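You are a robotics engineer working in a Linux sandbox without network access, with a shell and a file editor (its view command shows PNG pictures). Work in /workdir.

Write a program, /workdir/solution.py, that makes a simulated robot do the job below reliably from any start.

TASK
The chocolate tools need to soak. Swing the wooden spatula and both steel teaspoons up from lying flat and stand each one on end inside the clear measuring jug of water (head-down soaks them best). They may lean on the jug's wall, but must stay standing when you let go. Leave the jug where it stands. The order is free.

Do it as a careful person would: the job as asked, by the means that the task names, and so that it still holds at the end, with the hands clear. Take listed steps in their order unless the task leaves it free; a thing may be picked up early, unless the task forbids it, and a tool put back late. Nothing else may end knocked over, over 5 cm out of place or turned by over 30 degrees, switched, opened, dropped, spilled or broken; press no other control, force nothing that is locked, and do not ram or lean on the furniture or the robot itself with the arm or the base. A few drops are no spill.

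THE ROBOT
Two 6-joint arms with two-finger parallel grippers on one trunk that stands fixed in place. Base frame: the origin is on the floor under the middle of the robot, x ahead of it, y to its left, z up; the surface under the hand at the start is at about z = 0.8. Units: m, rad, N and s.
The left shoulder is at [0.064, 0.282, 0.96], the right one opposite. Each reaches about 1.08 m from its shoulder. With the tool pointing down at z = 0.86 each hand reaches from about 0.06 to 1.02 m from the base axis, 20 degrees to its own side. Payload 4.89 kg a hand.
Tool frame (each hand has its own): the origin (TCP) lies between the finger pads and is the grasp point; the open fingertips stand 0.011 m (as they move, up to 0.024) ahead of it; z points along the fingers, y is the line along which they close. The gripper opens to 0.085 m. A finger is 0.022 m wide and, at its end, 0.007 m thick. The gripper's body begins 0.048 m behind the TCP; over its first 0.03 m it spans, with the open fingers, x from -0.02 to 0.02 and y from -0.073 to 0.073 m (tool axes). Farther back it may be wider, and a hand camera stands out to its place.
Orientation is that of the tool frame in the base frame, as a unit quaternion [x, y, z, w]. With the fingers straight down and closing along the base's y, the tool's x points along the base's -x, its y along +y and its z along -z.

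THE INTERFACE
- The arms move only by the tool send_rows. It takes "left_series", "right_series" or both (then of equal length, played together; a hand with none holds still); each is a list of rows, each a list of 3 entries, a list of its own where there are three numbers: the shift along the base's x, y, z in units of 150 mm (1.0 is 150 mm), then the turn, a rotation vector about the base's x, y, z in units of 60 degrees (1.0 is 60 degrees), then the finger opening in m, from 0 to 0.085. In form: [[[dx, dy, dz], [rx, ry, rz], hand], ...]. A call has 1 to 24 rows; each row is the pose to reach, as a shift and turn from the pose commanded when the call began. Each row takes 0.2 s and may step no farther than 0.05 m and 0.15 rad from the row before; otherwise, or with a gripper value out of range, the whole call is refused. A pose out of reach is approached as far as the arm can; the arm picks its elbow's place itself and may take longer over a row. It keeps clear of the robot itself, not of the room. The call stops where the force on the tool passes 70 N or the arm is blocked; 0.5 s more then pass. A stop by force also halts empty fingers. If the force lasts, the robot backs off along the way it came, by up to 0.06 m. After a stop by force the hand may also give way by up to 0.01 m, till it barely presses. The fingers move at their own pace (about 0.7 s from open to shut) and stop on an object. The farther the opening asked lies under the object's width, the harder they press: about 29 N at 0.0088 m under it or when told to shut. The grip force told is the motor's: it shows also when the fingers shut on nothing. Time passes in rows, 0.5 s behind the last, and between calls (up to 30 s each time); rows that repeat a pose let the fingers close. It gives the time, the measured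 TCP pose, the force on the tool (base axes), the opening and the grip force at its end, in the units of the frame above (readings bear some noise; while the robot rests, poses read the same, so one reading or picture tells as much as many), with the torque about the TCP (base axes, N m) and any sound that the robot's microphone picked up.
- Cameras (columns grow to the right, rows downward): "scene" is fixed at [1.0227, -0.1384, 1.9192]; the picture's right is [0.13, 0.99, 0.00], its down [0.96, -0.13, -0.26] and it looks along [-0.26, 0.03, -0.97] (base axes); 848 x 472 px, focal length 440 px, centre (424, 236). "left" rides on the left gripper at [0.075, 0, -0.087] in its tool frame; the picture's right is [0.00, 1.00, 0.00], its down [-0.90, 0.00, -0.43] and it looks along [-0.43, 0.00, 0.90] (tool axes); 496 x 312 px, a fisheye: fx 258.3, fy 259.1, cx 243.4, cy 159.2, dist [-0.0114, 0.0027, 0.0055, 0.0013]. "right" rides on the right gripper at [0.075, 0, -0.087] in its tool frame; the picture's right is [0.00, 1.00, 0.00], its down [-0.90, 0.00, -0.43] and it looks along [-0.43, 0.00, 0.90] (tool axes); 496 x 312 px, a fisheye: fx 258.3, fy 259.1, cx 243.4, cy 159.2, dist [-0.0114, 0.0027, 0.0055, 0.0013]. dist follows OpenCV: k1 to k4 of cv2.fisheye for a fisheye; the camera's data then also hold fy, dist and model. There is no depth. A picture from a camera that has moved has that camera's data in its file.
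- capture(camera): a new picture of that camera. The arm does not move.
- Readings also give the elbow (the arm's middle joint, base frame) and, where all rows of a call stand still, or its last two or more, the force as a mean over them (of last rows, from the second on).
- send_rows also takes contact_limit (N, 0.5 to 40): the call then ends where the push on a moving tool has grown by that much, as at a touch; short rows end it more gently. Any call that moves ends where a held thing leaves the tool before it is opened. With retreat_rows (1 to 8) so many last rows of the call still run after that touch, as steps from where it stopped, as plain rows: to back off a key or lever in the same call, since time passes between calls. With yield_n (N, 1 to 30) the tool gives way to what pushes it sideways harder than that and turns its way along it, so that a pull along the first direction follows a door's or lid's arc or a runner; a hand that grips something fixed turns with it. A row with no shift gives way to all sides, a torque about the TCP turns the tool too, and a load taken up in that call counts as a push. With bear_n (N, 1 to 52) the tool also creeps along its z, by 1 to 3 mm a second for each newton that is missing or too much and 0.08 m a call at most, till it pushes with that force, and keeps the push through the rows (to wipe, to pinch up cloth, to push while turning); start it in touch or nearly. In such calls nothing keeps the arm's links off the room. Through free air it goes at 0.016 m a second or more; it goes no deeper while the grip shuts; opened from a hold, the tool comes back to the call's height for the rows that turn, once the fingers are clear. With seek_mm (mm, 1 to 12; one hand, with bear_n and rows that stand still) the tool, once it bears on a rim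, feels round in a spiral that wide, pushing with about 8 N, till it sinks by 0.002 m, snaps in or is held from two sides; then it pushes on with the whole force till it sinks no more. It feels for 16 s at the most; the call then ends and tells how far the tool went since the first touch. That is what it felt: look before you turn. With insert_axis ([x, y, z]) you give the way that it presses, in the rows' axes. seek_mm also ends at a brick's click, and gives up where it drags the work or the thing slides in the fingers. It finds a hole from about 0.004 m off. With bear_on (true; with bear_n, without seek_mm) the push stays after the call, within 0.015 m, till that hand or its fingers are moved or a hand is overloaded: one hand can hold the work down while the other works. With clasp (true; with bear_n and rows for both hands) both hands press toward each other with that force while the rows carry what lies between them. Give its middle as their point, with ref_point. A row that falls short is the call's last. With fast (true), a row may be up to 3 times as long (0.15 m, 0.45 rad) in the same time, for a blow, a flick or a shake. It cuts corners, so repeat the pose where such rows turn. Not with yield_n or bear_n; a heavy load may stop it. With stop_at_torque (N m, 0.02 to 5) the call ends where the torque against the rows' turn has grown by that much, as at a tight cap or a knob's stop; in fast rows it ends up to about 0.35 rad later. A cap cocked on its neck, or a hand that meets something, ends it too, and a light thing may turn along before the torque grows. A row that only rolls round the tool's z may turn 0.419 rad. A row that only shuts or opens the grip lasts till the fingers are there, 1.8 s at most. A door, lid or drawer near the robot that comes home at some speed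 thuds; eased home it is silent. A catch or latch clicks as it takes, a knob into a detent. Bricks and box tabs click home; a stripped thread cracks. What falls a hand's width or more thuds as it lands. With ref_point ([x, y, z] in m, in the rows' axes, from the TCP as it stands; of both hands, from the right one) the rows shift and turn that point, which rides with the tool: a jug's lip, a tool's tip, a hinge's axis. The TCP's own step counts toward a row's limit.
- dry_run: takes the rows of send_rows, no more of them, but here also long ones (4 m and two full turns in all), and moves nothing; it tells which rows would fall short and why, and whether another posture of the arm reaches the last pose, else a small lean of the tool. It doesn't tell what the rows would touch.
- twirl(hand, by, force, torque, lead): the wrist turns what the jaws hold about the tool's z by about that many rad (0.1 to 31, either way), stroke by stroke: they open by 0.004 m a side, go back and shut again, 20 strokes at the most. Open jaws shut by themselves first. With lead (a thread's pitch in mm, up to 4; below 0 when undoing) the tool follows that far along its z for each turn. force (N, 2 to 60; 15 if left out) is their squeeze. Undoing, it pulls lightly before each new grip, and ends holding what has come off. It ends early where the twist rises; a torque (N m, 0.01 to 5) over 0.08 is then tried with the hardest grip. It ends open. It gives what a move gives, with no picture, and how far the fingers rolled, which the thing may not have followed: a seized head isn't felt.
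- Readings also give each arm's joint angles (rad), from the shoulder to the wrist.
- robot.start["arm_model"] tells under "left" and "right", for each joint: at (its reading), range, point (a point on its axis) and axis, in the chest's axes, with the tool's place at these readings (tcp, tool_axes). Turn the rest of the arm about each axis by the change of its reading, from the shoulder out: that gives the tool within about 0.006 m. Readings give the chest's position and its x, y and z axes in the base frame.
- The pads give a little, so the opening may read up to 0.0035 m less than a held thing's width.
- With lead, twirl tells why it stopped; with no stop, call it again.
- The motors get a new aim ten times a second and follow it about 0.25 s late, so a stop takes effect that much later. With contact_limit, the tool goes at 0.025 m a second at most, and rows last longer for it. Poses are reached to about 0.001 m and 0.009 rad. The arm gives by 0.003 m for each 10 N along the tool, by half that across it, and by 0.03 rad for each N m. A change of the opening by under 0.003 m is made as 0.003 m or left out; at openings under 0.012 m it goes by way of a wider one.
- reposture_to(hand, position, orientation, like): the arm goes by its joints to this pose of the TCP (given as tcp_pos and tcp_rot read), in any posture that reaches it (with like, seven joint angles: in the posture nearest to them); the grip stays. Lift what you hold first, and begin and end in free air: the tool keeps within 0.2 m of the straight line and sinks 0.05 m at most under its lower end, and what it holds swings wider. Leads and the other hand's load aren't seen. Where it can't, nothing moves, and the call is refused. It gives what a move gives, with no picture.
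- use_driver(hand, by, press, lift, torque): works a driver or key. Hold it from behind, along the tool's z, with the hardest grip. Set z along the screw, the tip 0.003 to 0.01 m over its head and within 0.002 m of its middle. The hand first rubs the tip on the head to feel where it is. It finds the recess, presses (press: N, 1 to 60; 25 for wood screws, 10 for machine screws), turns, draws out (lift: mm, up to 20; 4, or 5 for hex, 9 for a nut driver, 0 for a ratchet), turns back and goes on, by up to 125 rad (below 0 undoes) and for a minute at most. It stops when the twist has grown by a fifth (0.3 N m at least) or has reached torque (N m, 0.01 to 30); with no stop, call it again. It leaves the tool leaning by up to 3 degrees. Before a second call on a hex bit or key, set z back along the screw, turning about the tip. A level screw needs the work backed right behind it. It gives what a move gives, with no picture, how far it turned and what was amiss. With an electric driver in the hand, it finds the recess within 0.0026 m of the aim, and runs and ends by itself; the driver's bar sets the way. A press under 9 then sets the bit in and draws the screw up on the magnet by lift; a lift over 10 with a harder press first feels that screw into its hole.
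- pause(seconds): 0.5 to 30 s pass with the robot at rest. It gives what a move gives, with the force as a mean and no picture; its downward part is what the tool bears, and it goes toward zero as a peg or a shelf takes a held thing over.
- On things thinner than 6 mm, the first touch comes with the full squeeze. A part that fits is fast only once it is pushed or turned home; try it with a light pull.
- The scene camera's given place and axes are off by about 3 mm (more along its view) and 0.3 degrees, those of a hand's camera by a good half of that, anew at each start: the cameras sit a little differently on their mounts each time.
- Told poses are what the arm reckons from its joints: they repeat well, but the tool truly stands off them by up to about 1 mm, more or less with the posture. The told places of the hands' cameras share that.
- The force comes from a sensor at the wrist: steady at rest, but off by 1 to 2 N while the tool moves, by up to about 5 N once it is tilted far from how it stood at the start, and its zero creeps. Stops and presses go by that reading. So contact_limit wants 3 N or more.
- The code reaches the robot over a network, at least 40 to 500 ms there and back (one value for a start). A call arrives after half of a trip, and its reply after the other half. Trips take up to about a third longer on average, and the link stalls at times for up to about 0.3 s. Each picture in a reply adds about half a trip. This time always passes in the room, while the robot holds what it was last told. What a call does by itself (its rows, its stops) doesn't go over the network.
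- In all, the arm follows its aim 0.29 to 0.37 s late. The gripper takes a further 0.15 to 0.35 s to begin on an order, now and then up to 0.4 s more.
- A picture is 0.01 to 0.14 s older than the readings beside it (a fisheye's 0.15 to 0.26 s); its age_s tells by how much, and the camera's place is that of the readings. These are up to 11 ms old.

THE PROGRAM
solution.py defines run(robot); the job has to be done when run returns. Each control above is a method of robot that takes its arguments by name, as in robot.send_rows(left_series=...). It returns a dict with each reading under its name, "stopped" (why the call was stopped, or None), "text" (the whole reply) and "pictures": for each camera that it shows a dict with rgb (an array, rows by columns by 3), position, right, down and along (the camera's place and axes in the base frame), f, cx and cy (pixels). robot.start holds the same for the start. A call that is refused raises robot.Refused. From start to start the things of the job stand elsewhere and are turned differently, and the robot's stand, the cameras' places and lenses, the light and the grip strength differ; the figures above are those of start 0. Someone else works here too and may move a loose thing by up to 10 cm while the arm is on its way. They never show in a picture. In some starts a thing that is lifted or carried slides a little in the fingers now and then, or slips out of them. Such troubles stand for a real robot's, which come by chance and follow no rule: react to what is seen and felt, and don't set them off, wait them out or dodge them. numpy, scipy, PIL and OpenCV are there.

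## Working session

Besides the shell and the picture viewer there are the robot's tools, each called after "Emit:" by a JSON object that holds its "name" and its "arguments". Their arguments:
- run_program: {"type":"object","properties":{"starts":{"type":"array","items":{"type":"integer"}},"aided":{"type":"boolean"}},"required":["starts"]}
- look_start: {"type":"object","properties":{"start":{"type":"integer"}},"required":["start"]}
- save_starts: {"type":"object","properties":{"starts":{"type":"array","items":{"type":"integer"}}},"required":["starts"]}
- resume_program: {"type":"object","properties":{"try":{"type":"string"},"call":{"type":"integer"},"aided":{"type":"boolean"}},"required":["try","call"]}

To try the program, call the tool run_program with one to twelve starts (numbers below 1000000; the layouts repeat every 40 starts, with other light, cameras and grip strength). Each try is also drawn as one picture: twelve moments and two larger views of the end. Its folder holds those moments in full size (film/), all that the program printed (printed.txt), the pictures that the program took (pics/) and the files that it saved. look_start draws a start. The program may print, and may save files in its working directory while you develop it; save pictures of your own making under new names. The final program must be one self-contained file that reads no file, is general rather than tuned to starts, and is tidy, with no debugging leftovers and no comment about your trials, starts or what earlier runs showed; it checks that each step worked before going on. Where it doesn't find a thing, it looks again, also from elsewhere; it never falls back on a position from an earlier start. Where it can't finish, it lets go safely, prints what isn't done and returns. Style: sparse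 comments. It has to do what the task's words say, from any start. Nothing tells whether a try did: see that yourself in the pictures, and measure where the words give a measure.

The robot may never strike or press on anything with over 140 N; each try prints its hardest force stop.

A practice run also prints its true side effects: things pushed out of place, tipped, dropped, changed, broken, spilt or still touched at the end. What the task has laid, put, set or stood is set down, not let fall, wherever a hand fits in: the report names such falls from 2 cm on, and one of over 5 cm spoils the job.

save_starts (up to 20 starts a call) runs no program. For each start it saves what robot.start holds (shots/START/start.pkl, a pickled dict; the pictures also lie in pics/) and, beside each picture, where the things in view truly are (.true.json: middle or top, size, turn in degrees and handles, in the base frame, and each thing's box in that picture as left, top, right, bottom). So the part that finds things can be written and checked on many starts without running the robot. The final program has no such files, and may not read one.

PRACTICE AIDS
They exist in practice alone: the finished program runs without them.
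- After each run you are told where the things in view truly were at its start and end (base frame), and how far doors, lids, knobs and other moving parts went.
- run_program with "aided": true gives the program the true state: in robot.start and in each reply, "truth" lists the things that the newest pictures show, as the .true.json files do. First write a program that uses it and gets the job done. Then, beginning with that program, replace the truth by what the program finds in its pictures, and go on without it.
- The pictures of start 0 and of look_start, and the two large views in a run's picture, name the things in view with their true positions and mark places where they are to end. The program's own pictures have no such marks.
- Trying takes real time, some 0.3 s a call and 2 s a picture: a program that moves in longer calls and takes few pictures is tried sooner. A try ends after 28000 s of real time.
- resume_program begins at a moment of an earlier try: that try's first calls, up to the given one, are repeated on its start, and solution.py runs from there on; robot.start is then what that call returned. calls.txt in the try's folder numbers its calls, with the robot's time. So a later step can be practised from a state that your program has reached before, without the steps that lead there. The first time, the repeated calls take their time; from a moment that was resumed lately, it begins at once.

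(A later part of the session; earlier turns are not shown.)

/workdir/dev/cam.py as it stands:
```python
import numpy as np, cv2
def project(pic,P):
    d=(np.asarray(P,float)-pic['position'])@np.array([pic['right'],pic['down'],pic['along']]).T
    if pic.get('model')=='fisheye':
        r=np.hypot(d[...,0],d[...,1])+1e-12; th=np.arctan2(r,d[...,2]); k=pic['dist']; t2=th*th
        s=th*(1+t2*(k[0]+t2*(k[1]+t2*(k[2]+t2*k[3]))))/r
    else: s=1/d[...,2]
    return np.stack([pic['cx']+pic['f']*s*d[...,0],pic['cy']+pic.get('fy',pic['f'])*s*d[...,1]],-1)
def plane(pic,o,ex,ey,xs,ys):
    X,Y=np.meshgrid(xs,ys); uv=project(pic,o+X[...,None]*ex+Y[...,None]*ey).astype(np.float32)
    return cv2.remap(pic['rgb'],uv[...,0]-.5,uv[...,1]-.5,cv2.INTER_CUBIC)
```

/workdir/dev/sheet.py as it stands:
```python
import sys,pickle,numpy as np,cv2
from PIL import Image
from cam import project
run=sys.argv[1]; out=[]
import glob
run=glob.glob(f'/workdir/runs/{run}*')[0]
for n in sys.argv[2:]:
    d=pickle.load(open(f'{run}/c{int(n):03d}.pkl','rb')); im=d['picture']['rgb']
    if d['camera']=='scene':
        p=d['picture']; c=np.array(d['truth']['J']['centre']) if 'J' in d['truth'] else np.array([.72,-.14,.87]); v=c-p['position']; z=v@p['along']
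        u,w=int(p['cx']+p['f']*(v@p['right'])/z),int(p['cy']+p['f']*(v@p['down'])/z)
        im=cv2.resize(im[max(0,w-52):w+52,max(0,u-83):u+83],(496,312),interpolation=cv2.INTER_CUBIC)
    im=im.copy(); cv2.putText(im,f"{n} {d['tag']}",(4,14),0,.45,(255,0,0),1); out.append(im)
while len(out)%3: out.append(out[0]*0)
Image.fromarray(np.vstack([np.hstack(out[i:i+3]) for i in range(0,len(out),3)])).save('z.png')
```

```bash
cd /workdir && ls runs runs/010* | head -150; cat runs/010_start0/log.txt | cut -c1-220 | head -150; cat runs/010_start0/printed.txt
```

```text
runs:
002_start0
003_start0
007_start4
008_start4
009_start4
010_start0
010_start1
010_start2
010_start3

runs/010_start0:
c001.pkl
c002.pkl
c003.pkl
c004.pkl
c005.pkl
c006.pkl
c007.pkl
c008.pkl
c009.pkl
c010.pkl
c011.pkl
c012.pkl
c013.pkl
c014.pkl
c015.pkl
c016.pkl
c017.pkl
c018.pkl
c019.pkl
c020.pkl
c021.pkl
c022.pkl
c023.pkl
c024.pkl
c025.pkl
calls.txt
film
film.png
log.txt
pics
printed.txt
solution.py

runs/010_start1:
c001.pkl
c002.pkl
c003.pkl
c004.pkl
c005.pkl
c006.pkl
c007.pkl
c008.pkl
c009.pkl
c010.pkl
c011.pkl
c012.pkl
c013.pkl
c014.pkl
c015.pkl
c016.pkl
c017.pkl
c018.pkl
c019.pkl
c020.pkl
c021.pkl
c022.pkl
c023.pkl
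c024.pkl
c025.pkl
c026.pkl
c027.pkl
c028.pkl
c029.pkl
c030.pkl
c031.pkl
c032.pkl
c033.pkl
c034.pkl
c035.pkl
c036.pkl
c037.pkl
c038.pkl
c039.pkl
c040.pkl
c041.pkl
c042.pkl
c043.pkl
c044.pkl
c045.pkl
c046.pkl
c047.pkl
c048.pkl
c049.pkl
c050.pkl
c051.pkl
c052.pkl
c053.pkl
c054.pkl
c055.pkl
c056.pkl
c057.pkl
c058.pkl
c059.pkl
c060.pkl
c061.pkl
c062.pkl
c063.pkl
c064.pkl
c065.pkl
c066.pkl
calls.txt
film
film.png
log.txt
pics
printed.txt
solution.py

runs/010_start2:
c001.pkl
c002.pkl
c003.pkl
c004.pkl
c005.pkl
c006.pkl
c007.pkl
c008.pkl
c009.pkl
c010.pkl
c011.pkl
c012.pkl
c013.pkl
c014.pkl
c015.pkl
c016.pkl
c017.pkl
c018.pkl
c019.pkl
c020.pkl
c021.pkl
c022.pkl
c023.pkl
c024.pkl
c025.pkl
c026.pkl
c027.pkl
c028.pkl
c029.pkl
   1.1 PIC 1 scene survey/scene L[1.002, 0.149, 0.807] y-149 t0 z[0.8, 0.814] J[0.713, -0.133, 0.872] y130 t0 z[0.8, 0.945] R[1.075, -0.215, 0.807] y5 t0 z[0.8, 0.814] W[0.738, 0.145, 0.806] y-144 t0 z[0.8, 0.811]
   1.1 FIND_JUG [jug(0.719 -0.138 y0 s0.65), jug(1.168 -0.433 y0 s0.26)] 0.1s
   1.1 FIND_TOOLS [teaspoon(0.999 0.155 y-149 s0.78), teaspoon(1.071 -0.210 y5 s0.77), teaspoon(1.218 0.578 y-175 s0.58), teaspoon(1.155 0.516 y-90 s0.52)] 5.1s
   1.1 FIND_TOOLS [spatula(0.733 0.153 y-144 s0.60), spatula(1.150 0.418 y-87 s0.48), spatula(1.237 -0.396 y-99 s0.40), spatula(0.432 -0.334 y90 s0.33)] 5.8s
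  10.7   rows survey/look_at_jug/go/park l 10 [0.4836, 0.5991, 1.18] gap 0.0851 F [-0.2, -0.1, -0.3]  
  13.1   rows survey/look_at_jug/go r 7 [0.6916, -0.1496, 1.1001] gap 0.0851 F [-0.9, 0.5, -0.2]  
  14.3 PIC 2 right survey/look_at_jug L[1.002, 0.149, 0.807] y-149 t0 z[0.8, 0.814] J[0.713, -0.133, 0.872] y130 t0 z[0.8, 0.945] R[1.075, -0.215, 0.807] y5 t0 z[0.8, 0.814] W[0.738, 0.145, 0.806] y-144 t0 z[0.8, 0.811]
  14.3 FIND_JUG [jug(0.724 -0.145 y0 s0.51), jug(0.538 -0.081 y0 s0.09)] 0.1s
  14.3 SURVEY [teaspoon(0.999 0.155 y-149 s0.78), teaspoon(1.071 -0.210 y5 s0.77), spatula(0.733 0.153 y-144 s0.60)] 35.0s
  14.3 PLAN [pick(left u0.003 tilt-32 rev0 skew-10 c0.36), teaspoon(0.728 0.280 y240 s1.00)] 2.1s
  20.4   rows pick_up/go/park r 15 [0.4835, -0.599, 1.1799] gap 0.0851 F [0.0, 0.9, 0.2]  
  25.5   rows pick_up/go l 20 [0.9511, 0.154, 0.9356] gap 0.0851 F [0.7, -0.6, 1.5]  
  26.7   rows pick_up/go l 1 [0.9511, 0.1372, 0.9267] gap 0.0851 F [0.1, -0.4, 1.3]  
  27.9 PIC 3 left pick_up/look_at L[1.002, 0.149, 0.807] y-149 t0 z[0.8, 0.814] J[0.713, -0.133, 0.872] y130 t0 z[0.8, 0.945] R[1.075, -0.215, 0.807] y5 t0 z[0.8, 0.814] W[0.738, 0.145, 0.806] y-144 t0 z[0.8, 0.811]
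  27.9 FIND_TOOLS [teaspoon(0.993 0.145 y-152 s0.68), teaspoon(1.179 0.279 y-177 s0.42), teaspoon(1.161 0.306 y-137 s0.42), teaspoon(0.902 0.099 y30 s0.38)] 1.4s
  31.8   rows pick_up l 3 [0.9869, 0.1427, 0.866] gap 0.0297 F [0.5, -0.7, 1.1]  
  33.0 PIC 4 left pick_up/look_at L[1.002, 0.149, 0.807] y-149 t0 z[0.8, 0.814] J[0.713, -0.133, 0.872] y130 t0 z[0.8, 0.945] R[1.075, -0.215, 0.807] y5 t0 z[0.8, 0.814] W[0.738, 0.145, 0.806] y-144 t0 z[0.8, 0.811]
  33.0 FIND_TOOLS [teaspoon(0.994 0.146 y-151 s0.69), teaspoon(0.992 0.003 y140 s0.33), teaspoon(1.039 0.171 y-156 s0.30), teaspoon(0.942 0.072 y-9 s0.23)] 1.3s
  35.7   rows pick_up/pinch l 1 [0.9886, 0.1426, 0.8509] gap 0.0297 F [0.8, -0.9, 1.2]  
  38.0   rows pick_up/pinch l 2 [0.9886, 0.1431, 0.8253] gap 0.0297 F [1.0, -0.7, 2.6] stopped in row 2 (left hand): the force on the tool changed by as much as was asked; the commanded pose now li 
  39.1   rows pick_up/pinch l 1 [0.9886, 0.1431, 0.8254] gap 0.0297 F [0.6, -0.4, 1.9]  
  40.8   rows pick_up/pinch l 1 [0.9886, 0.1428, 0.8263] gap 0.0059 F [0.9, -1.2, 1.8]  
  42.4   rows pick_up/pinch l 3 [0.9883, 0.143, 0.8554] gap 0.0059 F [1.2, -1.2, 0.4]  
  43.8   rows pick_up/pinch l 3 [0.988, 0.143, 0.9267] gap 0.0059 F [0.5, -0.9, 1.3]  
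  46.5   rows lay_down/go l 9 [0.7032, 0.2369, 0.9273] gap 0.0059 F [1.2, -0.5, 0.0]  
  48.0   rows lay_down l 3 [0.7244, 0.2743, 0.8614] gap 0.0059 F [0.7, -0.4, 0.4]  
  50.7   rows lay_down l 2 [0.7255, 0.2743, 0.8264] gap 0.0056 F [1.0, -0.5, 1.3] stopped in row 2 (left hand): the force on the tool changed by as much as was asked; the commanded pose now li 
  51.8   rows lay_down l 1 [0.7246, 0.2744, 0.8273] gap 0.0056 F [0.6, -1.0, 0.1]  
  53.5   rows lay_down l 1 [0.7246, 0.2743, 0.8274] gap 0.0339 F [0.7, -1.0, 0.5]  
  54.8   rows lay_down l 2 [0.7251, 0.2744, 0.8667] gap 0.0339 F [1.1, -0.8, -0.4]  
  54.8 PLAN [pick(left u-0.033 tilt56 rev0 skew0 c0.00), None] 0.0s
  59.0   rows pick_up/go l 16 [0.7521, 0.3201, 0.9231] gap 0.0847 F [0.8, 0.4, -1.4]  
  60.2 PIC 5 left pick_up/look_at L[0.733, 0.286, 0.807] y-115 t18 z[0.796, 0.819] J[0.713, -0.133, 0.872] y130 t0 z[0.8, 0.945] R[1.075, -0.215, 0.807] y5 t0 z[0.8, 0.814] W[0.738, 0.145, 0.806] y-144 t0 z[0.8, 0.811]
  60.2 FIND_TOOLS [teaspoon(0.732 0.286 y-116 s0.82), teaspoon(0.753 0.167 y-147 s0.51), teaspoon(0.723 0.148 y-150 s0.50), teaspoon(0.675 0.122 y27 s0.43)] 1.2s
  64.0   rows pick_up l 3 [0.7525, 0.3295, 0.8626] gap 0.0301 F [-0.1, 0.3, -0.5]  
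  65.2 PIC 6 left pick_up/look_at L[0.733, 0.286, 0.807] y-115 t18 z[0.796, 0.819] J[0.713, -0.133, 0.872] y130 t0 z[0.8, 0.945] R[1.075, -0.215, 0.807] y5 t0 z[0.8, 0.814] W[0.738, 0.145, 0.806] y-144 t0 z[0.8, 0.811]
  65.2 FIND_TOOLS [teaspoon(0.731 0.285 y-116 s0.81), teaspoon(0.793 0.198 y41 s0.58), teaspoon(0.763 0.175 y-147 s0.52), teaspoon(0.685 0.127 y-158 s0.51)] 1.2s
  67.9   rows pick_up/pinch l 1 [0.7514, 0.3266, 0.847] gap 0.0301 F [-0.6, 0.2, -0.7]  
  70.1   rows pick_up/pinch l 2 [0.7515, 0.3268, 0.8224] gap 0.0301 F [-0.2, -0.1, 0.6] stopped in row 2 (left hand): the force on the tool changed by as much as was asked; the commanded pose now li 
  71.2   rows pick_up/pinch l 1 [0.7514, 0.3267, 0.8225] gap 0.0301 F [-0.2, 0.0, 0.1]  
  72.9   rows pick_up/pinch l 1 [0.7514, 0.3269, 0.8228] gap 0.0077 F [-0.1, 0.1, 0.2]  
  74.4   rows pick_up/pinch l 3 [0.7514, 0.3267, 0.8529] gap 0.0077 F [0.1, -0.1, -1.5]  
  75.9   rows pick_up/pinch l 3 [0.7517, 0.3281, 0.9222] gap 0.0077 F [-0.3, -0.1, -1.2]  
  75.9 STAND stand(side330 [ 0.7416 -0.1554  0.9237] z[ 0.43 -0.25 -0.87] c0.01) 0.0s
  80.5   rows put_in/look_at_jug/go l 18 [0.7384, -0.0607, 1.1001] gap 0.0077 F [0.0, -0.1, -0.2]  
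  81.7 PIC 7 left put_in/look_at_jug L[0.733, -0.059, 1.053] y155 t67 z[0.985, 1.122] J[0.713, -0.133, 0.872] y130 t0 z[0.8, 0.945] R[1.075, -0.215, 0.807] y5 t0 z[0.8, 0.814] W[0.738, 0.145, 0.806] y-144 t0 z[0.8, 0.811
  81.7 FIND_JUG [jug(0.720 -0.142 y0 s0.60), jug(0.694 -0.080 y0 s0.09)] 0.1s
  81.7 STAND stand(side330 [ 0.7379 -0.1527  0.9237] z[ 0.43 -0.25 -0.87] c0.01) 0.0s
  84.0   rows put_in/go l 5 [0.7378, -0.1531, 1.093] gap 0.0077 F [0.0, -0.3, 0.5]  
  85.3 PIC 8 left put_in L[0.748, -0.16, 1.048] y177 t87 z[0.977, 1.118] J[0.713, -0.133, 0.872] y130 t0 z[0.8, 0.945] R[1.075, -0.215, 0.807] y5 t0 z[0.8, 0.814] W[0.738, 0.145, 0.806] y-144 t0 z[0.8, 0.811]
  93.8   rows put_in l 10 [0.7383, -0.1531, 0.9184] gap 0.0077 F [-0.2, -0.6, 1.3] stopped in row 10 (left hand): the force on the tool changed by as much as was asked; the commanded pose now l 
  95.0 PIC 9 left put_in L[0.748, -0.159, 0.873] y175 t87 z[0.803, 0.944] J[0.713, -0.133, 0.872] y130 t0 z[0.8, 0.945] R[1.075, -0.215, 0.807] y5 t0 z[0.8, 0.814] W[0.738, 0.145, 0.806] y-144 t0 z[0.8, 0.811]
  96.5   rows put_in/let_go l 1 [0.7375, -0.1522, 0.9193] gap 0.0077 F [-0.3, -0.6, 1.0]  
  98.0   rows put_in/let_go l 1 [0.7375, -0.1522, 0.9194] gap 0.0164 F [-0.4, -0.9, 1.3]  
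  99.9   rows put_in/let_go l 5 [0.7243, -0.1446, 0.9755] gap 0.0164 F [0.3, -0.6, 0.4]  
 101.4   rows put_in/let_go l 3 [0.7246, -0.1448, 1.0348] gap 0.0164 F [-0.9, -0.2, 1.1]  
 103.4   rows put_in/let_go/look_at_jug/go l 5 [0.6937, -0.128, 1.1007] gap 0.0851 F [0.4, -0.6, -0.1]  
 104.6 PIC 10 left put_in/let_go/look_at_jug L[0.751, -0.174, 0.871] y119 t76 z[0.801, 0.941] J[0.713, -0.133, 0.872] y130 t0 z[0.8, 0.945] R[1.075, -0.215, 0.807] y5 t0 z[0.8, 0.814] W[0.738, 0.145, 0.806] y-144 t0 z[0.
 104.6 FIND_JUG [jug(0.722 -0.143 y0 s0.57), jug(0.799 -0.154 y0 s0.09)] 0.1s
 110.0   rows park l 20 [0.5644, 0.5487, 1.1898] gap 0.0851 F [-0.1, -0.1, -0.2]  
 111.5   rows park l 3 [0.4832, 0.5997, 1.1798] gap 0.0851 F [0.8, -0.4, -0.6]  
 112.7 PIC 11 scene survey/scene L[0.751, -0.174, 0.871] y119 t76 z[0.801, 0.941] J[0.713, -0.133, 0.872] y130 t0 z[0.8, 0.945] R[1.075, -0.215, 0.807] y5 t0 z[0.8, 0.814] W[0.738, 0.145, 0.806] y-144 t0 z[0.8, 0.811]
 112.7 FIND_JUG [jug(0.718 -0.138 y0 s0.59), jug(1.167 -0.433 y0 s0.26)] 0.1s
 112.7 FIND_TOOLS [teaspoon(1.071 -0.210 y5 s0.77), teaspoon(1.218 0.578 y-175 s0.57), teaspoon(1.157 0.484 y95 s0.50), teaspoon(1.228 0.378 y-1 s0.49)] 2.6s
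 112.7 FIND_TOOLS [spatula(0.733 0.153 y-144 s0.61), spatula(1.151 0.416 y-86 s0.47), spatula(1.237 -0.396 y-99 s0.40), spatula(0.432 -0.334 y90 s0.33)] 3.1s
 112.7 SURVEY [teaspoon(1.071 -0.210 y5 s0.77), spatula(0.733 0.153 y-144 s0.61)] 9.2s
 112.7 PLAN [pick(right u-0.033 tilt51 rev0 skew20 c0.22), None] 0.0s
 124.3   rows pick_up/go r 20 [1.0199, -0.2676, 0.9523] gap 0.0851 F [-2.0, 0.6, -3.1]  
 125.6   rows pick_up/go r 2 [1.0266, -0.2184, 0.9233] gap 0.0851 F [-2.2, -0.4, -3.3]  
 126.9 PIC 12 right pick_up/look_at L[0.751, -0.174, 0.871] y119 t76 z[0.801, 0.941] J[0.713, -0.133, 0.872] y130 t0 z[0.8, 0.945] R[1.075, -0.215, 0.807] y5 t0 z[0.8, 0.814] W[0.738, 0.145, 0.806] y-144 t0 z[0.8, 0.811]
 126.9 FIND_TOOLS [teaspoon(1.074 -0.216 y5 s0.77), teaspoon(1.253 -0.308 y98 s0.37), teaspoon(1.000 -0.072 y-7 s0.31), teaspoon(1.161 -0.203 y-169 s0.31)] 1.4s
 130.7   rows pick_up r 2 [1.03, -0.2236, 0.8643] gap 0.0311 F [-1.6, 0.3, -3.2]  
 131.9 PIC 13 right pick_up/look_at L[0.751, -0.174, 0.871] y119 t76 z[0.801, 0.941] J[0.713, -0.133, 0.872] y130 t0 z[0.8, 0.945] R[1.075, -0.215, 0.807] y5 t0 z[0.8, 0.814] W[0.738, 0.145, 0.806] y-144 t0 z[0.8, 0.811]
 131.9 FIND_TOOLS [teaspoon(1.074 -0.215 y5 s0.81), teaspoon(1.159 -0.205 y-170 s0.32), teaspoon(1.155 -0.029 y-114 s0.31), teaspoon(1.248 -0.324 y89 s0.25)] 1.3s
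 134.7   rows pick_up/pinch r 1 [1.0311, -0.2231, 0.8488] gap 0.0311 F [-1.8, -0.3, -3.3]  
 136.9   rows pick_up/pinch r 2 [1.0312, -0.2231, 0.8241] gap 0.0311 F [-1.9, 0.4, -2.2] stopped in row 2 (right hand): the force on the tool changed by as much as was asked; the commanded pose now l 
 137.9   rows pick_up/pinch r 1 [1.0311, -0.2231, 0.8241] gap 0.0311 F [-2.4, 0.1, -2.8]  
 139.6   rows pick_up/pinch r 1 [1.0311, -0.2231, 0.827] gap 0.0028 F [-2.3, -0.5, 1.3]  
 141.2   rows pick_up/pinch r 3 [1.0309, -0.2231, 0.8541] gap 0.0028 F [-1.7, -0.8, -3.6]  
 142.6   rows pick_up/pinch r 3 [1.0297, -0.223, 0.9237] gap 0.0028 F [-1.5, -0.2, -3.9]  
 142.6 STAND stand(side90 [ 0.7216 -0.1233  0.9218] z[ 0.    0.54 -0.84] c0.28) 0.0s
 147.6   rows put_in/look_at_jug/go r 20 [0.9508, -0.1896, 1.004] gap 0.0028 F [-0.7, 0.5, -1.8]  
 152.3   rows put_in/look_at_jug/go r 19 [0.8019, -0.1734, 1.1002] gap 0.0028 F [-0.2, 0.6, -1.4]  
 153.5 PIC 14 right put_in/look_at_jug L[0.751, -0.174, 0.871] y119 t76 z[0.801, 0.941] J[0.713, -0.133, 0.872] y130 t0 z[0.8, 0.945] R[0.799, -0.182, 1.053] y-106 t96 z[0.987, 1.118] W[0.738, 0.145, 0.806] y-144 t0 z[0.
 153.5 FIND_JUG [jug(0.724 -0.143 y0 s0.44), jug(0.564 -0.188 y0 s0.14)] 0.1s
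 153.5 STAND stand(side90 [ 0.7239 -0.1233  0.9218] z[ 0.    0.54 -0.84] c0.28) 0.0s
 155.8   rows put_in/go r 5 [0.7241, -0.1233, 1.0911] gap 0.0028 F [0.3, 1.5, -3.1]  
 157.1 PIC 15 right put_in L[0.751, -0.174, 0.871] y119 t76 z[0.801, 0.941] J[0.713, -0.133, 0.872] y130 t0 z[0.8, 0.945] R[0.72, -0.112, 1.044] y-131 t99 z[0.973, 1.116] W[0.738, 0.145, 0.806] y-144 t0 z[0.8, 0.811]
 165.4   rows put_in r 10 [0.7245, -0.1226, 0.9189] gap 0.0028 F [-0.2, 1.7, -1.9] stopped in row 10 (right hand): the force on the tool changed by as much as was asked; the commanded pose now  
 166.7 PIC 16 right put_in L[0.751, -0.174, 0.871] y119 t76 z[0.801, 0.941] J[0.713, -0.133, 0.872] y130 t0 z[0.8, 0.945] R[0.721, -0.113, 0.872] y-130 t99 z[0.801, 0.944] W[0.738, 0.145, 0.806] y-144 t0 z[0.8, 0.811]
 168.1   rows put_in/let_go r 1 [0.7243, -0.1235, 0.9202] gap 0.0028 F [-0.1, 1.3, -2.7]  
 169.6   rows put_in/let_go r 1 [0.7243, -0.1235, 0.9202] gap 0.0161 F [-0.1, 1.5, -2.1]  
 171.5   rows put_in/let_go r 5 [0.7241, -0.14, 0.975] gap 0.0161 F [-0.7, 1.4, -3.3]  
 172.9   rows put_in/let_go r 2 [0.7241, -0.1399, 1.0349] gap 0.0161 F [-0.1, 1.3, -2.8]  
 174.8   rows put_in/let_go/look_at_jug/go r 5 [0.7237, -0.1732, 1.1006] gap 0.0851 F [-0.1, 0.6, -0.9]  
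 176.0 PIC 17 right put_in/let_go/look_at_jug L[0.751, -0.174, 0.871] y119 t76 z[0.801, 0.941] J[0.713, -0.133, 0.872] y130 t0 z[0.8, 0.945] R[0.723, -0.109, 0.872] y-129 t100 z[0.8, 0.943] W[0.738, 0.145, 0.806] y-144 t
 176.0 FIND_JUG [jug(0.724 -0.144 y0 s0.48), jug(0.549 -0.195 y0 s0.15)] 0.1s
 181.4   rows park r 20 [0.4926, -0.5938, 1.1797] gap 0.0851 F [0.0, 0.4, -0.3]  
 182.6   rows park r 1 [0.484, -0.5992, 1.1798] gap 0.0851 F [-0.1, 0.1, -0.4]  
 183.8 PIC 18 scene survey/scene L[0.751, -0.174, 0.871] y119 t76 z[0.801, 0.941] J[0.713, -0.133, 0.872] y130 t0 z[0.8, 0.945] R[0.723, -0.109, 0.872] y-129 t100 z[0.8, 0.943] W[0.738, 0.145, 0.806] y-144 t0 z[0.8, 0.81
 183.8 FIND_JUG [jug(0.716 -0.138 y0 s0.56), jug(1.167 -0.433 y0 s0.26)] 0.1s
 183.8 FIND_TOOLS [spatula(0.733 0.153 y-145 s0.61), spatula(1.150 0.417 y-87 s0.48), spatula(1.237 -0.396 y-99 s0.40), spatula(0.432 -0.334 y90 s0.33)] 2.1s
 183.8 SURVEY [spatula(0.733 0.153 y-145 s0.61)] 5.4s
 183.8 PLAN [pick(left u-0.035 tilt50 rev0 skew10 c0.20), None] 0.0s
 190.9   rows pick_up/go l 16 [0.7692, 0.1811, 0.9641] gap 0.0851 F [0.0, 0.5, -1.6]  
 192.1 PIC 19 left pick_up/look_at L[0.751, -0.174, 0.871] y119 t76 z[0.801, 0.941] J[0.713, -0.133, 0.872] y130 t0 z[0.8, 0.945] R[0.723, -0.109, 0.872] y-129 t100 z[0.8, 0.943] W[0.738, 0.145, 0.806] y-144 t0 z[0.8, 0.
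 192.1 FIND_TOOLS [spatula(0.738 0.145 y-144 s0.69), spatula(0.641 -0.039 y91 s0.26), spatula(0.578 0.350 y-88 s0.23), spatula(0.582 0.285 y95 s0.19)] 2.1s
 196.2   rows pick_up l 4 [0.775, 0.174, 0.864] gap 0.0315 F [-0.2, 0.0, -0.6]  
 197.4 PIC 20 left pick_up/look_at L[0.751, -0.174, 0.871] y119 t76 z[0.801, 0.941] J[0.713, -0.133, 0.872] y130 t0 z[0.8, 0.945] R[0.723, -0.109, 0.872] y-129 t100 z[0.8, 0.943] W[0.738, 0.145, 0.806] y-144 t0 z[0.8, 0.
 197.4 FIND_TOOLS [spatula(0.736 0.148 y-142 s0.59), spatula(0.792 0.141 y-180 s0.26), spatula(0.585 0.194 y94 s0.25), spatula(0.544 0.303 y-89 s0.25)] 2.0s
 201.1   rows pick_up/pinch l 1 [0.7713, 0.1776, 0.8486] gap 0.0315 F [-0.3, 0.0, -2.5]  
 203.3   rows pick_up/pinch l 2 [0.7711, 0.1778, 0.8233] gap 0.0315 F [-0.2, 0.6, 0.0] stopped in row 2 (left hand): the force on the tool changed by as much as was asked; the commanded pose now li 
 204.5   rows pick_up/pinch l 1 [0.7711, 0.1777, 0.8234] gap 0.0315 F [-0.3, 1.0, -1.3]  
 206.2   rows pick_up/pinch l 1 [0.7711, 0.1778, 0.8238] gap 0.0115 F [0.3, 0.7, 0.9]  
 207.7   rows pick_up/pinch l 3 [0.7712, 0.1779, 0.8535] gap 0.0115 F [0.6, 0.3, -2.2]  
 209.2   rows pick_up/pinch l 3 [0.7715, 0.1778, 0.9243] gap 0.0115 F [-0.4, 0.3, -2.0]  
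 209.2 STAND stand(side210 [ 0.665  -0.1781  0.9959] z[ 0.65  0.38 -0.66] c0.12) 0.0s
 212.5   rows put_in/look_at_jug/go l 12 [0.6578, -0.09, 1.1565] gap 0.0115 F [-0.4, -0.3, -0.6]  
 213.8 PIC 21 left put_in/look_at_jug L[0.751, -0.174, 0.871] y119 t76 z[0.801, 0.941] J[0.713, -0.133, 0.872] y130 t0 z[0.8, 0.945] R[0.723, -0.109, 0.872] y-129 t100 z[0.8, 0.943] W[0.65, -0.094, 1.107] y-151 t58 z[0.9
 213.8 FIND_JUG [jug(0.722 -0.144 y0 s0.55), jug(0.699 -0.130 y0 s0.18)] 0.1s
 213.8 STAND stand(side210 [ 0.6623 -0.1786  0.9959] z[ 0.65  0.38 -0.66] c0.11) 0.0s
 216.8   rows put_in/go l 8 [0.6626, -0.1787, 1.1644] gap 0.0115 F [1.3, -1.3, 0.9]  
 218.0 PIC 22 left put_in L[0.751, -0.174, 0.871] y119 t76 z[0.801, 0.941] J[0.713, -0.133, 0.872] y130 t0 z[0.8, 0.945] R[0.723, -0.109, 0.872] y-129 t100 z[0.8, 0.943] W[0.684, -0.166, 1.122] y32 t99 z[0.973, 1.27]
 226.5   rows put_in l 10 [0.6631, -0.1781, 0.9937] gap 0.0115 F [1.2, -1.8, 2.5] stopped in row 10 (left hand): the force on the tool changed by as much as was asked; the commanded pose now l 
 227.7 PIC 23 left put_in L[0.751, -0.174, 0.871] y119 t76 z[0.801, 0.941] J[0.713, -0.133, 0.872] y130 t0 z[0.8, 0.945] R[0.723, -0.109, 0.872] y-130 t102 z[0.8, 0.943] W[0.685, -0.166, 0.951] y32 t99 z[0.802, 1.099]
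 229.2   rows put_in/let_go l 1 [0.6631, -0.1781, 0.9937] gap 0.0115 F [1.5, -1.4, 1.8]  
 230.7   rows put_in/let_go l 1 [0.6631, -0.1782, 0.9937] gap 0.0455 F [1.3, -1.1, 1.9]  
 232.8   rows put_in/let_go l 6 [0.5845, -0.2235, 1.0442] gap 0.0455 F [1.8, -1.0, 1.9]  
 234.0 PIC 24 left put_in/let_go L[0.751, -0.174, 0.871] y119 t76 z[0.801, 0.941] J[0.713, -0.133, 0.872] y130 t0 z[0.8, 0.945] R[0.723, -0.11, 0.872] y-130 t102 z[0.8, 0.943] W[0.678, -0.169, 0.949] y32 t103 z[0.802, 1.
 239.4   rows park l 20 [0.421, 0.3067, 1.3869] gap 0.0851 F [0.8, 0.0, 0.0]  
 243.4   rows park l 15 [0.4846, 0.5998, 1.18] gap 0.0851 F [-0.1, 0.1, -0.6]  
 244.6 PIC 25 scene scene L[0.751, -0.174, 0.871] y119 t76 z[0.801, 0.941] J[0.713, -0.133, 0.872] y130 t0 z[0.8, 0.945] R[0.723, -0.11, 0.872] y-130 t102 z[0.8, 0.943] W[0.678, -0.169, 0.949] y32 t103 z[0.802, 1.096]
 244.6 PRINT All three stand in the jug.
245 All three stand in the jug.
```

```bash
cd /workdir && cat runs/010_start2/log.txt | grep -v "FIND_TOOLS\|/park" | sed -E 's/the force on the tool changed.*/TOUCH/' | cut -c1-260 | sed -n 60,200p
```

```text
 118.2 PIC 14 right put_in/look_at_jug L[0.971, 0.15, 0.807] y-63 t0 z[0.8, 0.814] J[0.692, -0.068, 0.872] y45 t0 z[0.8, 0.945] R[0.674, -0.165, 1.054] y-160 t65 z[0.987, 1.121] W[0.749, 0.212, 0.806] y27 t0 z[0.8, 0.811]
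 118.2 FIND_JUG [jug(0.679 -0.079 y0 s0.60), jug(0.708 -0.187 y0 s0.11)] 0.1s
 118.2 STAND stand(side20 [ 0.698  -0.0719  0.9237] z[ 0.47  0.17 -0.87] c0.01) 0.0s
 120.5   rows put_in/go r 5 [0.6977, -0.0717, 1.0934] gap 0.0081 F [0.8, -1.1, -1.8]  
 121.7 PIC 15 right put_in L[0.971, 0.15, 0.807] y-63 t0 z[0.8, 0.814] J[0.692, -0.068, 0.872] y45 t0 z[0.8, 0.945] R[0.709, -0.068, 1.048] y-161 t86 z[0.978, 1.118] W[0.749, 0.212, 0.806] y27 t0 z[0.8, 0.811]
 130.3   rows put_in r 10 [0.6989, -0.072, 0.9163] gap 0.0081 F [0.4, -0.7, -0.6] stopped in row 10 (right hand): TOUCH
 131.5 PIC 16 right put_in L[0.971, 0.15, 0.807] y-63 t0 z[0.8, 0.814] J[0.692, -0.068, 0.872] y45 t0 z[0.8, 0.945] R[0.71, -0.069, 0.873] y-159 t85 z[0.803, 0.944] W[0.749, 0.212, 0.806] y27 t0 z[0.8, 0.811]
 132.9   rows put_in/let_go r 1 [0.698, -0.0722, 0.9172] gap 0.0081 F [0.1, -1.0, -1.3]  
 134.4   rows put_in/let_go r 1 [0.698, -0.0723, 0.9173] gap 0.0156 F [0.3, -1.0, -1.1]  
 136.2   rows put_in/let_go r 5 [0.6841, -0.0769, 0.973] gap 0.0156 F [0.3, -1.2, -1.5]  
 137.5   rows put_in/let_go r 2 [0.6843, -0.0767, 1.033] gap 0.0156 F [0.3, -0.9, -1.6]  
 140.1   rows put_in/let_go/look_at_jug/go r 5 [0.6506, -0.0894, 1.1] gap 0.0853 F [0.2, -0.2, -0.3]  
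 141.2 PIC 17 right put_in/let_go/look_at_jug L[0.971, 0.15, 0.807] y-63 t0 z[0.8, 0.814] J[0.692, -0.068, 0.872] y45 t0 z[0.8, 0.945] R[0.717, -0.066, 0.872] y-159 t79 z[0.802, 0.942] W[0.749, 0.212, 0.806] y27 t0 z[0.8, 0.811]
 141.2 FIND_JUG [jug(0.679 -0.077 y0 s0.57), jug(0.689 -0.055 y0 s0.12)] 0.1s
 145.8   rows park r 16 [0.4835, -0.5988, 1.1801] gap 0.0853 F [-0.1, -0.1, -0.1]  
 147.0 PIC 18 scene survey/scene L[0.971, 0.15, 0.807] y-63 t0 z[0.8, 0.814] J[0.692, -0.068, 0.872] y45 t0 z[0.8, 0.945] R[0.717, -0.066, 0.872] y-159 t79 z[0.802, 0.942] W[0.749, 0.212, 0.806] y27 t0 z[0.8, 0.811]
 147.0 FIND_JUG [jug(0.684 -0.078 y0 s0.61), jug(1.164 -0.422 y0 s0.26)] 0.1s
 147.0 SURVEY [teaspoon(0.974 0.149 y-64 s0.65), spatula(0.753 0.211 y27 s0.67)] 9.7s
 147.0 PLAN [pick(left u-0.003 tilt-25 rev1 skew0 c0.20), teaspoon(0.736 0.120 y20 s1.00)] 1.9s
 159.9   rows pick_up/go l 20 [0.9602, 0.1765, 0.9266] gap 0.0853 F [-0.4, -1.1, 0.3]  
 161.1 PIC 19 left pick_up/look_at L[0.971, 0.15, 0.807] y-63 t0 z[0.8, 0.814] J[0.692, -0.068, 0.872] y45 t0 z[0.8, 0.945] R[0.717, -0.066, 0.872] y-159 t79 z[0.802, 0.942] W[0.749, 0.212, 0.806] y27 t0 z[0.8, 0.811]
 165.2   rows pick_up l 3 [0.9671, 0.1528, 0.8667] gap 0.0296 F [-0.8, -0.7, 0.4]  
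 166.4 PIC 20 left pick_up/look_at L[0.971, 0.15, 0.807] y-63 t0 z[0.8, 0.814] J[0.692, -0.068, 0.872] y45 t0 z[0.8, 0.945] R[0.717, -0.066, 0.872] y-159 t79 z[0.802, 0.942] W[0.749, 0.212, 0.806] y27 t0 z[0.8, 0.811]
 169.2   rows pick_up/pinch l 1 [0.9616, 0.1629, 0.8518] gap 0.0296 F [-0.4, -1.0, 0.9]  
 171.3   rows pick_up/pinch l 2 [0.9618, 0.163, 0.8262] gap 0.0296 F [-1.1, -0.9, 1.6] stopped in row 2 (left hand): TOUCH
 172.4   rows pick_up/pinch l 1 [0.9618, 0.163, 0.8262] gap 0.0296 F [-0.8, -0.9, 1.0]  
 174.1   rows pick_up/pinch l 1 [0.9618, 0.1632, 0.8267] gap 0.0068 F [-1.0, -0.8, 1.9]  
 175.6   rows pick_up/pinch l 3 [0.9617, 0.163, 0.8569] gap 0.0068 F [-0.5, -0.8, 0.2]  
 177.0   rows pick_up/pinch l 3 [0.9614, 0.1629, 0.9264] gap 0.0068 F [-0.6, -0.7, 0.0]  
 180.9   rows lay_down/go l 15 [0.7071, 0.1097, 0.9274] gap 0.0068 F [0.1, -0.6, 1.8]  
 182.4   rows lay_down l 3 [0.733, 0.1187, 0.8612] gap 0.0068 F [-0.1, -0.6, 2.1]  
 185.0   rows lay_down l 2 [0.7328, 0.1186, 0.8266] gap 0.0068 F [0.4, -0.8, 2.7] stopped in row 2 (left hand): TOUCH
 186.1   rows lay_down l 1 [0.7328, 0.1188, 0.8276] gap 0.0068 F [-0.2, -1.0, 2.0]  
 187.5   rows lay_down l 1 [0.7328, 0.1188, 0.8277] gap 0.0341 F [0.0, -0.8, 2.3]  
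 188.8   rows lay_down l 2 [0.733, 0.1187, 0.8666] gap 0.0341 F [0.0, -0.8, 1.9]  
 188.8 PLAN [pick(left u-0.033 tilt56 rev0 skew0 c0.00), None] 0.1s
 193.7   rows pick_up/go l 20 [0.7009, 0.1111, 0.9818] gap 0.0853 F [0.0, -2.1, 4.2]  
 196.4   rows pick_up/go l 9 [0.6917, 0.1037, 0.9228] gap 0.0853 F [0.0, -2.7, 5.0]  
 197.6 PIC 21 left pick_up/look_at L[0.748, 0.125, 0.807] y22 t18 z[0.796, 0.819] J[0.692, -0.068, 0.872] y45 t0 z[0.8, 0.945] R[0.717, -0.066, 0.872] y-159 t79 z[0.802, 0.942] W[0.749, 0.212, 0.806] y27 t0 z[0.8, 0.811]
 201.4   rows pick_up l 3 [0.7024, 0.1086, 0.863] gap 0.0304 F [0.1, -2.5, 5.3]  
 202.6 PIC 22 left pick_up/look_at L[0.748, 0.125, 0.807] y22 t18 z[0.796, 0.819] J[0.692, -0.068, 0.872] y45 t0 z[0.8, 0.945] R[0.717, -0.066, 0.872] y-159 t79 z[0.802, 0.942] W[0.749, 0.212, 0.806] y27 t0 z[0.8, 0.811]
 205.4   rows pick_up/pinch l 1 [0.6994, 0.1076, 0.8472] gap 0.0304 F [0.1, -2.4, 4.7]  
 207.6   rows pick_up/pinch l 2 [0.6994, 0.1076, 0.8221] gap 0.0304 F [0.2, -2.6, 5.4] stopped in row 2 (left hand): TOUCH
 208.6   rows pick_up/pinch l 1 [0.6994, 0.1076, 0.8222] gap 0.0304 F [0.1, -2.9, 5.0]  
 210.3   rows pick_up/pinch l 1 [0.6993, 0.1075, 0.8225] gap 0.0081 F [0.2, -2.8, 6.1]  
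 211.8   rows pick_up/pinch l 3 [0.6995, 0.1075, 0.8525] gap 0.0081 F [-0.1, -2.6, 4.3]  
 213.2   rows pick_up/pinch l 3 [0.6985, 0.1073, 0.9224] gap 0.0081 F [0.0, -2.4, 3.9]  
 213.2 STAND stand(side260 [ 0.6755 -0.0975  0.9237] z[-0.09 -0.49 -0.87] c0.03) 0.0s
 217.1   rows put_in/look_at_jug/go l 15 [0.6054, -0.0335, 1.1003] gap 0.0081 F [-0.3, -0.1, -0.6]  
 218.3 PIC 23 left put_in/look_at_jug L[0.607, -0.025, 1.047] y85 t67 z[0.979, 1.115] J[0.692, -0.068, 0.872] y45 t0 z[0.8, 0.945] R[0.717, -0.066, 0.872] y-159 t79 z[0.802, 0.942] W[0.749, 0.212, 0.806] y27 t0 z[0.8, 0.811]
 218.3 FIND_JUG [jug(0.681 -0.077 y0 s0.35), jug(0.574 -0.063 y0 s0.07)] 0.1s
 218.3 STAND stand(side260 [ 0.6779 -0.0966  0.9237] z[-0.09 -0.49 -0.87] c0.03) 0.0s
 220.6   rows put_in/go l 5 [0.6785, -0.0967, 1.0933] gap 0.0081 F [-1.2, -0.4, -0.9]  
 221.8 PIC 24 left put_in L[0.677, -0.108, 1.041] y97 t87 z[0.97, 1.112] J[0.692, -0.068, 0.872] y45 t0 z[0.8, 0.945] R[0.717, -0.066, 0.872] y-159 t79 z[0.802, 0.942] W[0.749, 0.212, 0.806] y27 t0 z[0.8, 0.811]
 230.0   rows put_in l 10 [0.6779, -0.0966, 0.9253] gap 0.0023 F [-0.8, -0.5, -0.8] stopped in row 10 (left hand): TOUCH
 231.2 PIC 25 left put_in L[0.673, -0.108, 0.874] y134 t100 z[0.803, 0.945] J[0.692, -0.068, 0.872] y45 t0 z[0.8, 0.945] R[0.717, -0.066, 0.872] y-159 t79 z[0.802, 0.942] W[0.749, 0.212, 0.806] y27 t0 z[0.8, 0.811]
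 232.6   rows put_in/let_go l 1 [0.678, -0.0967, 0.9259] gap 0.0023 F [-0.7, -0.4, -0.8]  
 234.1   rows put_in/let_go l 1 [0.678, -0.0967, 0.9259] gap 0.0161 F [-0.6, -0.5, -0.5]  
 235.9   rows put_in/let_go l 5 [0.6797, -0.082, 0.9822] gap 0.0161 F [-1.0, -0.5, -0.7]  
 237.4   rows put_in/let_go l 3 [0.68, -0.0818, 1.0423] gap 0.0161 F [-1.1, -0.6, -0.7]  
 239.3   rows put_in/let_go/look_at_jug/go l 5 [0.6864, -0.0468, 1.1002] gap 0.0853 F [-0.6, -0.3, -0.3]  
 240.5 PIC 26 left put_in/let_go/look_at_jug L[0.701, -0.083, 0.864] y-161 t115 z[0.798, 0.93] J[0.692, -0.068, 0.872] y45 t0 z[0.8, 0.945] R[0.716, -0.065, 0.872] y-153 t79 z[0.802, 0.943] W[0.749, 0.212, 0.806] y27 t0 z[0.8, 0.811]
 240.5 FIND_JUG [jug(0.680 -0.077 y0 s0.31), jug(0.527 0.027 y0 s0.20)] 0.1s
 242.1 PIC 27 scene put_in/let_go/look_at_jug/scene L[0.701, -0.083, 0.864] y-161 t115 z[0.798, 0.93] J[0.692, -0.068, 0.872] y45 t0 z[0.8, 0.945] R[0.716, -0.065, 0.872] y-153 t79 z[0.802, 0.943] W[0.749, 0.212, 0.806] y27 t0 z[0.8, 0.811]
 242.1 FIND_JUG [jug(0.688 -0.078 y0 s0.33), jug(0.980 0.317 y0 s0.26)] 0.1s
 243.9   rows put_in/let_go/look_at_jug/go l 2 [0.6943, -0.0493, 1.0992] gap 0.0853 F [-0.8, -0.3, -0.1]  
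 245.1 PIC 28 left put_in/let_go/look_at_jug L[0.701, -0.083, 0.864] y-161 t115 z[0.798, 0.93] J[0.692, -0.068, 0.872] y45 t0 z[0.8, 0.945] R[0.716, -0.065, 0.872] y-153 t79 z[0.802, 0.943] W[0.749, 0.212, 0.806] y27 t0 z[0.8, 0.811]
 245.1 FIND_JUG [jug(0.679 -0.077 y0 s0.32), jug(0.534 0.026 y0 s0.19)] 0.1s
 246.7 PIC 29 scene put_in/let_go/look_at_jug/scene L[0.701, -0.083, 0.864] y-161 t115 z[0.798, 0.93] J[0.692, -0.068, 0.872] y45 t0 z[0.8, 0.945] R[0.716, -0.065, 0.872] y-153 t79 z[0.802, 0.943] W[0.749, 0.212, 0.806] y27 t0 z[0.8, 0.811]
 246.7 FIND_JUG [jug(0.982 0.317 y0 s0.26), jug(0.690 -0.081 y0 s0.26)] 0.1s
 246.7 PRINT Trying again: the left hand cannot reach [0.99 0.35 1.1 ]
 252.1   rows park l 20 [0.5387, 0.5625, 1.1853] gap 0.0853 F [-0.1, 0.0, 0.2]  
 253.6   rows park l 3 [0.4844, 0.5988, 1.1798] gap 0.0853 F [-0.5, -0.2, 0.2]  
 254.8 PIC 30 scene survey/scene L[0.701, -0.083, 0.864] y-161 t115 z[0.798, 0.93] J[0.692, -0.068, 0.872] y45 t0 z[0.8, 0.945] R[0.716, -0.065, 0.872] y-153 t79 z[0.802, 0.943] W[0.749, 0.212, 0.806] y27 t0 z[0.8, 0.811]
 254.8 FIND_JUG [jug(0.684 -0.078 y0 s0.61), jug(1.164 -0.421 y0 s0.25)] 0.1s
 254.8 SURVEY [spatula(0.753 0.210 y27 s0.67)] 5.3s
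 254.8 PLAN [pick(left u-0.035 tilt50 rev0 skew0 c0.00), None] 0.0s
 263.2   rows pick_up/go l 20 [0.7146, 0.4036, 1.0362] gap 0.0853 F [-0.2, -0.8, 2.3]  
 266.3   rows pick_up/go l 11 [0.7107, 0.1889, 0.9631] gap 0.0853 F [0.3, -2.0, 4.3]  
 267.5 PIC 31 left pick_up/look_at L[0.701, -0.083, 0.864] y-161 t115 z[0.798, 0.93] J[0.692, -0.068, 0.872] y45 t0 z[0.8, 0.945] R[0.716, -0.065, 0.872] y-153 t79 z[0.802, 0.943] W[0.749, 0.212, 0.806] y27 t0 z[0.8, 0.811]
 271.5   rows pick_up l 4 [0.7069, 0.1923, 0.8648] gap 0.0304 F [-0.2, -2.2, 4.3]  
 272.7 PIC 32 left pick_up/look_at L[0.701, -0.083, 0.864] y-161 t115 z[0.798, 0.93] J[0.692, -0.068, 0.872] y45 t0 z[0.8, 0.945] R[0.716, -0.065, 0.872] y-153 t79 z[0.802, 0.943] W[0.749, 0.212, 0.806] y27 t0 z[0.8, 0.811]
 276.1   rows pick_up/pinch l 1 [0.7087, 0.1926, 0.848] gap 0.0304 F [0.2, -2.0, 4.3]  
 278.3   rows pick_up/pinch l 2 [0.7089, 0.1927, 0.8237] gap 0.0304 F [0.1, -1.8, 5.1] stopped in row 2 (left hand): TOUCH
 279.4   rows pick_up/pinch l 1 [0.7089, 0.1927, 0.8237] gap 0.0304 F [0.2, -1.8, 5.2]  
 281.0   rows pick_up/pinch l 1 [0.709, 0.1924, 0.8242] gap 0.012 F [-0.2, -1.8, 4.9]  
 282.6   rows pick_up/pinch l 3 [0.7092, 0.1924, 0.854] gap 0.0 F [0.2, -2.1, 4.2] stopped in row 3 (left hand): the held thing left the tool; the commanded pose is now the measured one 
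 282.6 PRINT Trying again: the left hand did not arrive (stopped in row 3 (left hand): the held thing left the tool; the commanded pose is now the measured one)
 284.0   rows recover l 1 [0.7092, 0.1924, 0.854] gap 0.0161 F [0.1, -2.2, 4.0]  
 285.7   rows recover l 4 [0.7091, 0.1923, 0.9342] gap 0.0161 F [0.2, -1.9, 3.5]  
 290.6   rows park l 20 [0.6309, 0.5393, 1.092] gap 0.0853 F [0.3, -0.4, 1.1]  
 293.6   rows park l 11 [0.4836, 0.5989, 1.1804] gap 0.0853 F [0.0, 0.0, 0.1]  
 294.8 PIC 33 scene survey/scene L[0.701, -0.083, 0.864] y-161 t115 z[0.798, 0.93] J[0.692, -0.068, 0.872] y45 t0 z[0.8, 0.945] R[0.716, -0.065, 0.872] y-153 t79 z[0.802, 0.943] W[0.745, 0.214, 0.806] y28 t0 z[0.8, 0.811]
 294.8 FIND_JUG [jug(0.684 -0.078 y0 s0.62), jug(1.164 -0.431 y0 s0.25)] 0.1s
 294.8 SURVEY [spatula(0.749 0.213 y28 s0.67)] 5.5s
 294.8 PLAN [pick(left u-0.035 tilt50 rev0 skew0 c0.00), None] 0.0s
 303.5   rows pick_up/go l 20 [0.7121, 0.4052, 1.0349] gap 0.0853 F [0.3, -0.7, 2.6]  
 306.6   rows pick_up/go l 11 [0.7078, 0.1904, 0.9639] gap 0.0853 F [0.4, -1.9, 4.3]  
 307.7 PIC 34 left pick_up/look_at L[0.701, -0.083, 0.864] y-161 t115 z[0.798, 0.93] J[0.692, -0.068, 0.872] y45 t0 z[0.8, 0.945] R[0.716, -0.065, 0.872] y-153 t79 z[0.802, 0.943] W[0.745, 0.214, 0.806] y28 t0 z[0.8, 0.811]
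 312.4   rows pick_up l 4 [0.705, 0.1936, 0.8644] gap 0.0299 F [0.2, -2.2, 4.3]  
 313.6 PIC 35 left pick_up/look_at L[0.701, -0.083, 0.864] y-161 t115 z[0.798, 0.93] J[0.692, -0.068, 0.872] y45 t0 z[0.8, 0.945] R[0.716, -0.065, 0.872] y-153 t79 z[0.802, 0.943] W[0.745, 0.214, 0.806] y28 t0 z[0.8, 0.811]
 316.7   rows pick_up/pinch l 1 [0.705, 0.1935, 0.8489] gap 0.0299 F [-0.1, -2.0, 4.1]  
 318.9   rows pick_up/pinch l 2 [0.7048, 0.1933, 0.8236] gap 0.0299 F [0.3, -1.9, 5.8] stopped in row 2 (left hand): TOUCH
 320.0   rows pick_up/pinch l 1 [0.7048, 0.1934, 0.8237] gap 0.0299 F [0.2, -1.9, 5.1]  
 321.4   rows pick_up/pinch l 1 [0.7046, 0.1934, 0.8241] gap 0.012 F [0.0, -2.5, 5.2]  
 322.9   rows pick_up/pinch l 3 [0.705, 0.1938, 0.8539] gap 0.012 F [0.0, -2.1, 3.5]  
 324.5   rows pick_up/pinch l 3 [0.7043, 0.1937, 0.9236] gap 0.012 F [0.0, -2.3, 3.7]  
 324.5 STAND stand(side140 [0.9295 0.3612 0.9959] z[ 0.58 -0.49 -0.66] c0.03) 0.0s
 324.5 PRINT Trying again: the left hand cannot reach [0.91 0.28 1.16]
 327.2   rows recover/lay_down/go l 9 [0.6935, 0.3537, 0.9649] gap 0.0117 F [0.3, -1.5, 2.8]  
 328.9   rows recover/lay_down l 4 [0.6929, 0.3542, 0.8594] gap 0.0117 F [0.2, -1.0, 3.0]  
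 331.5   rows recover/lay_down l 3 [0.6932, 0.3542, 0.8241] gap 0.0117 F [0.9, -1.6, 4.3] stopped in row 3 (left hand): TOUCH
 332.5   rows recover/lay_down l 1 [0.692, 0.3544, 0.8248] gap 0.0117 F [0.3, -1.1, 3.1]  
 334.2   rows recover/lay_down l 1 [0.6921, 0.3544, 0.8249] gap 0.0343 F [0.5, -1.2, 3.3]  
 335.5   rows recover/lay_down l 2 [0.6936, 0.3537, 0.8638] gap 0.0343 F [0.4, -1.5, 3.1]  
 340.3   rows park l 20 [0.517, 0.5969, 1.1459] gap 0.0848 F [-0.1, 0.3, -0.3]  
 341.8   rows park l 3 [0.4837, 0.5996, 1.1799] gap 0.0848 F [0.0, 0.1, 0.2]  
 343.0 PIC 36 scene survey/scene L[0.701, -0.083, 0.864] y-161 t115 z[0.798, 0.93] J[0.692, -0.068, 0.872] y45 t0 z[0.8, 0.945] R[0.716, -0.065, 0.872] y-153 t79 z[0.802, 0.943] W[0.698, 0.393, 0.806] y80 t0 z[0.8, 0.811]
 343.0 FIND_JUG [jug(0.684 -0.078 y0 s0.61), jug(1.164 -0.421 y0 s0.26)] 0.1s
 343.0 SURVEY [spatula(0.708 0.390 y83 s0.60)] 5.7s
 343.0 PLAN [pick(left u-0.035 tilt50 rev0 skew0 c0.00), None] 0.0s
 351.6   rows pick_up/go l 20 [0.6907, 0.3958, 0.9889] gap 0.0848 F [0.4, -1.0, 2.6]  
 353.1   rows pick_up/go l 3 [0.7032, 0.3438, 0.9638] gap 0.0848 F [0.7, -1.0, 2.8]  
 354.3 PIC 37 left pick_up/look_at L[0.701, -0.083, 0.864] y-161 t115 z[0.798, 0.93] J[0.692, -0.068, 0.872] y45 t0 z[0.8, 0.945] R[0.716, -0.065, 0.872] y-153 t79 z[0.802, 0.943] W[0.698, 0.393, 0.806] y80 t0 z[0.8, 0.811]
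 358.9   rows pick_up l 4 [0.6968, 0.347, 0.8642] gap 0.0299 F [0.4, -1.2, 3.2]  
 360.1 PIC 38 left pick_up/look_at L[0.701, -0.083, 0.864] y-161 t115 z[0.798, 0.93] J[0.692, -0.068, 0.872] y45 t0 z[0.8, 0.945] R[0.716, -0.065, 0.872] y-153 t79 z[0.802, 0.943] W[0.698, 0.393, 0.806] y80 t0 z[0.8, 0.811]
 363.4   rows pick_up/pinch l 1 [0.6971, 0.349, 0.8487] gap 0.0299 F [0.1, -0.9, 3.2]  
 365.6   rows pick_up/pinch l 2 [0.6973, 0.349, 0.8235] gap 0.0296 F [-0.1, -0.6, 4.4] stopped in row 2 (left hand): TOUCH
 366.7   rows pick_up/pinch l 1 [0.6973, 0.3489, 0.8235] gap 0.0299 F [0.2, -0.5, 3.6]  
 368.2   rows pick_up/pinch l 1 [0.6964, 0.349, 0.8242] gap 0.0117 F [0.7, -0.9, 3.3]  
 369.6   rows pick_up/pinch l 3 [0.6963, 0.3493, 0.8543] gap 0.0117 F [0.4, -1.2, 2.4]  
 371.1   rows pick_up/pinch l 3 [0.6968, 0.3485, 0.9241] gap 0.0 F [0.4, -1.1, 3.1] stopped in row 3 (left hand): the held thing left the tool; the commanded pose is now the measured one 
 371.1 PRINT Trying again: the left hand did not arrive (stopped in row 3 (left hand): the held thing left the tool; the commanded pose is now the measured one)
 372.6   rows recover l 1 [0.6969, 0.3484, 0.9242] gap 0.0161 F [0.4, -1.2, 3.0]  
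 374.3   rows recover l 4 [0.6971, 0.3483, 1.0044] gap 0.0161 F [0.5, -1.0, 2.9]  
 379.1   rows park l 20 [0.5091, 0.5912, 1.1588] gap 0.0853 F [-0.2, 0.4, -0.3]  
 380.6   rows park l 3 [0.4844, 0.5989, 1.1799] gap 0.0853 F [0.0, -0.3, -0.2]  
 381.8 PIC 39 scene survey/scene L[0.701, -0.083, 0.864] y-161 t115 z[0.798, 0.93] J[0.692, -0.068, 0.872] y45 t0 z[0.8, 0.945] R[0.716, -0.065, 0.872] y-153 t79 z[0.802, 0.943] W[0.696, 0.372, 0.806] y84 t0 z[0.8, 0.811]
 381.8 FIND_JUG [jug(0.684 -0.078 y0 s0.61), jug(1.164 -0.421 y0 s0.25)] 0.1s
 381.8 SURVEY [spatula(0.700 0.369 y84 s0.73)] 5.2s
 381.8 PLAN [pick(left u-0.035 tilt50 rev0 skew0 c0.00), None] 0.0s
```

```bash
cd /workdir/dev && export OMP_NUM_THREADS=1 OPENBLAS_NUM_THREADS=1 && python sheet.py 010_start0 8 9 10 15 16 17 22 23 24
```

```text
(no output)
```

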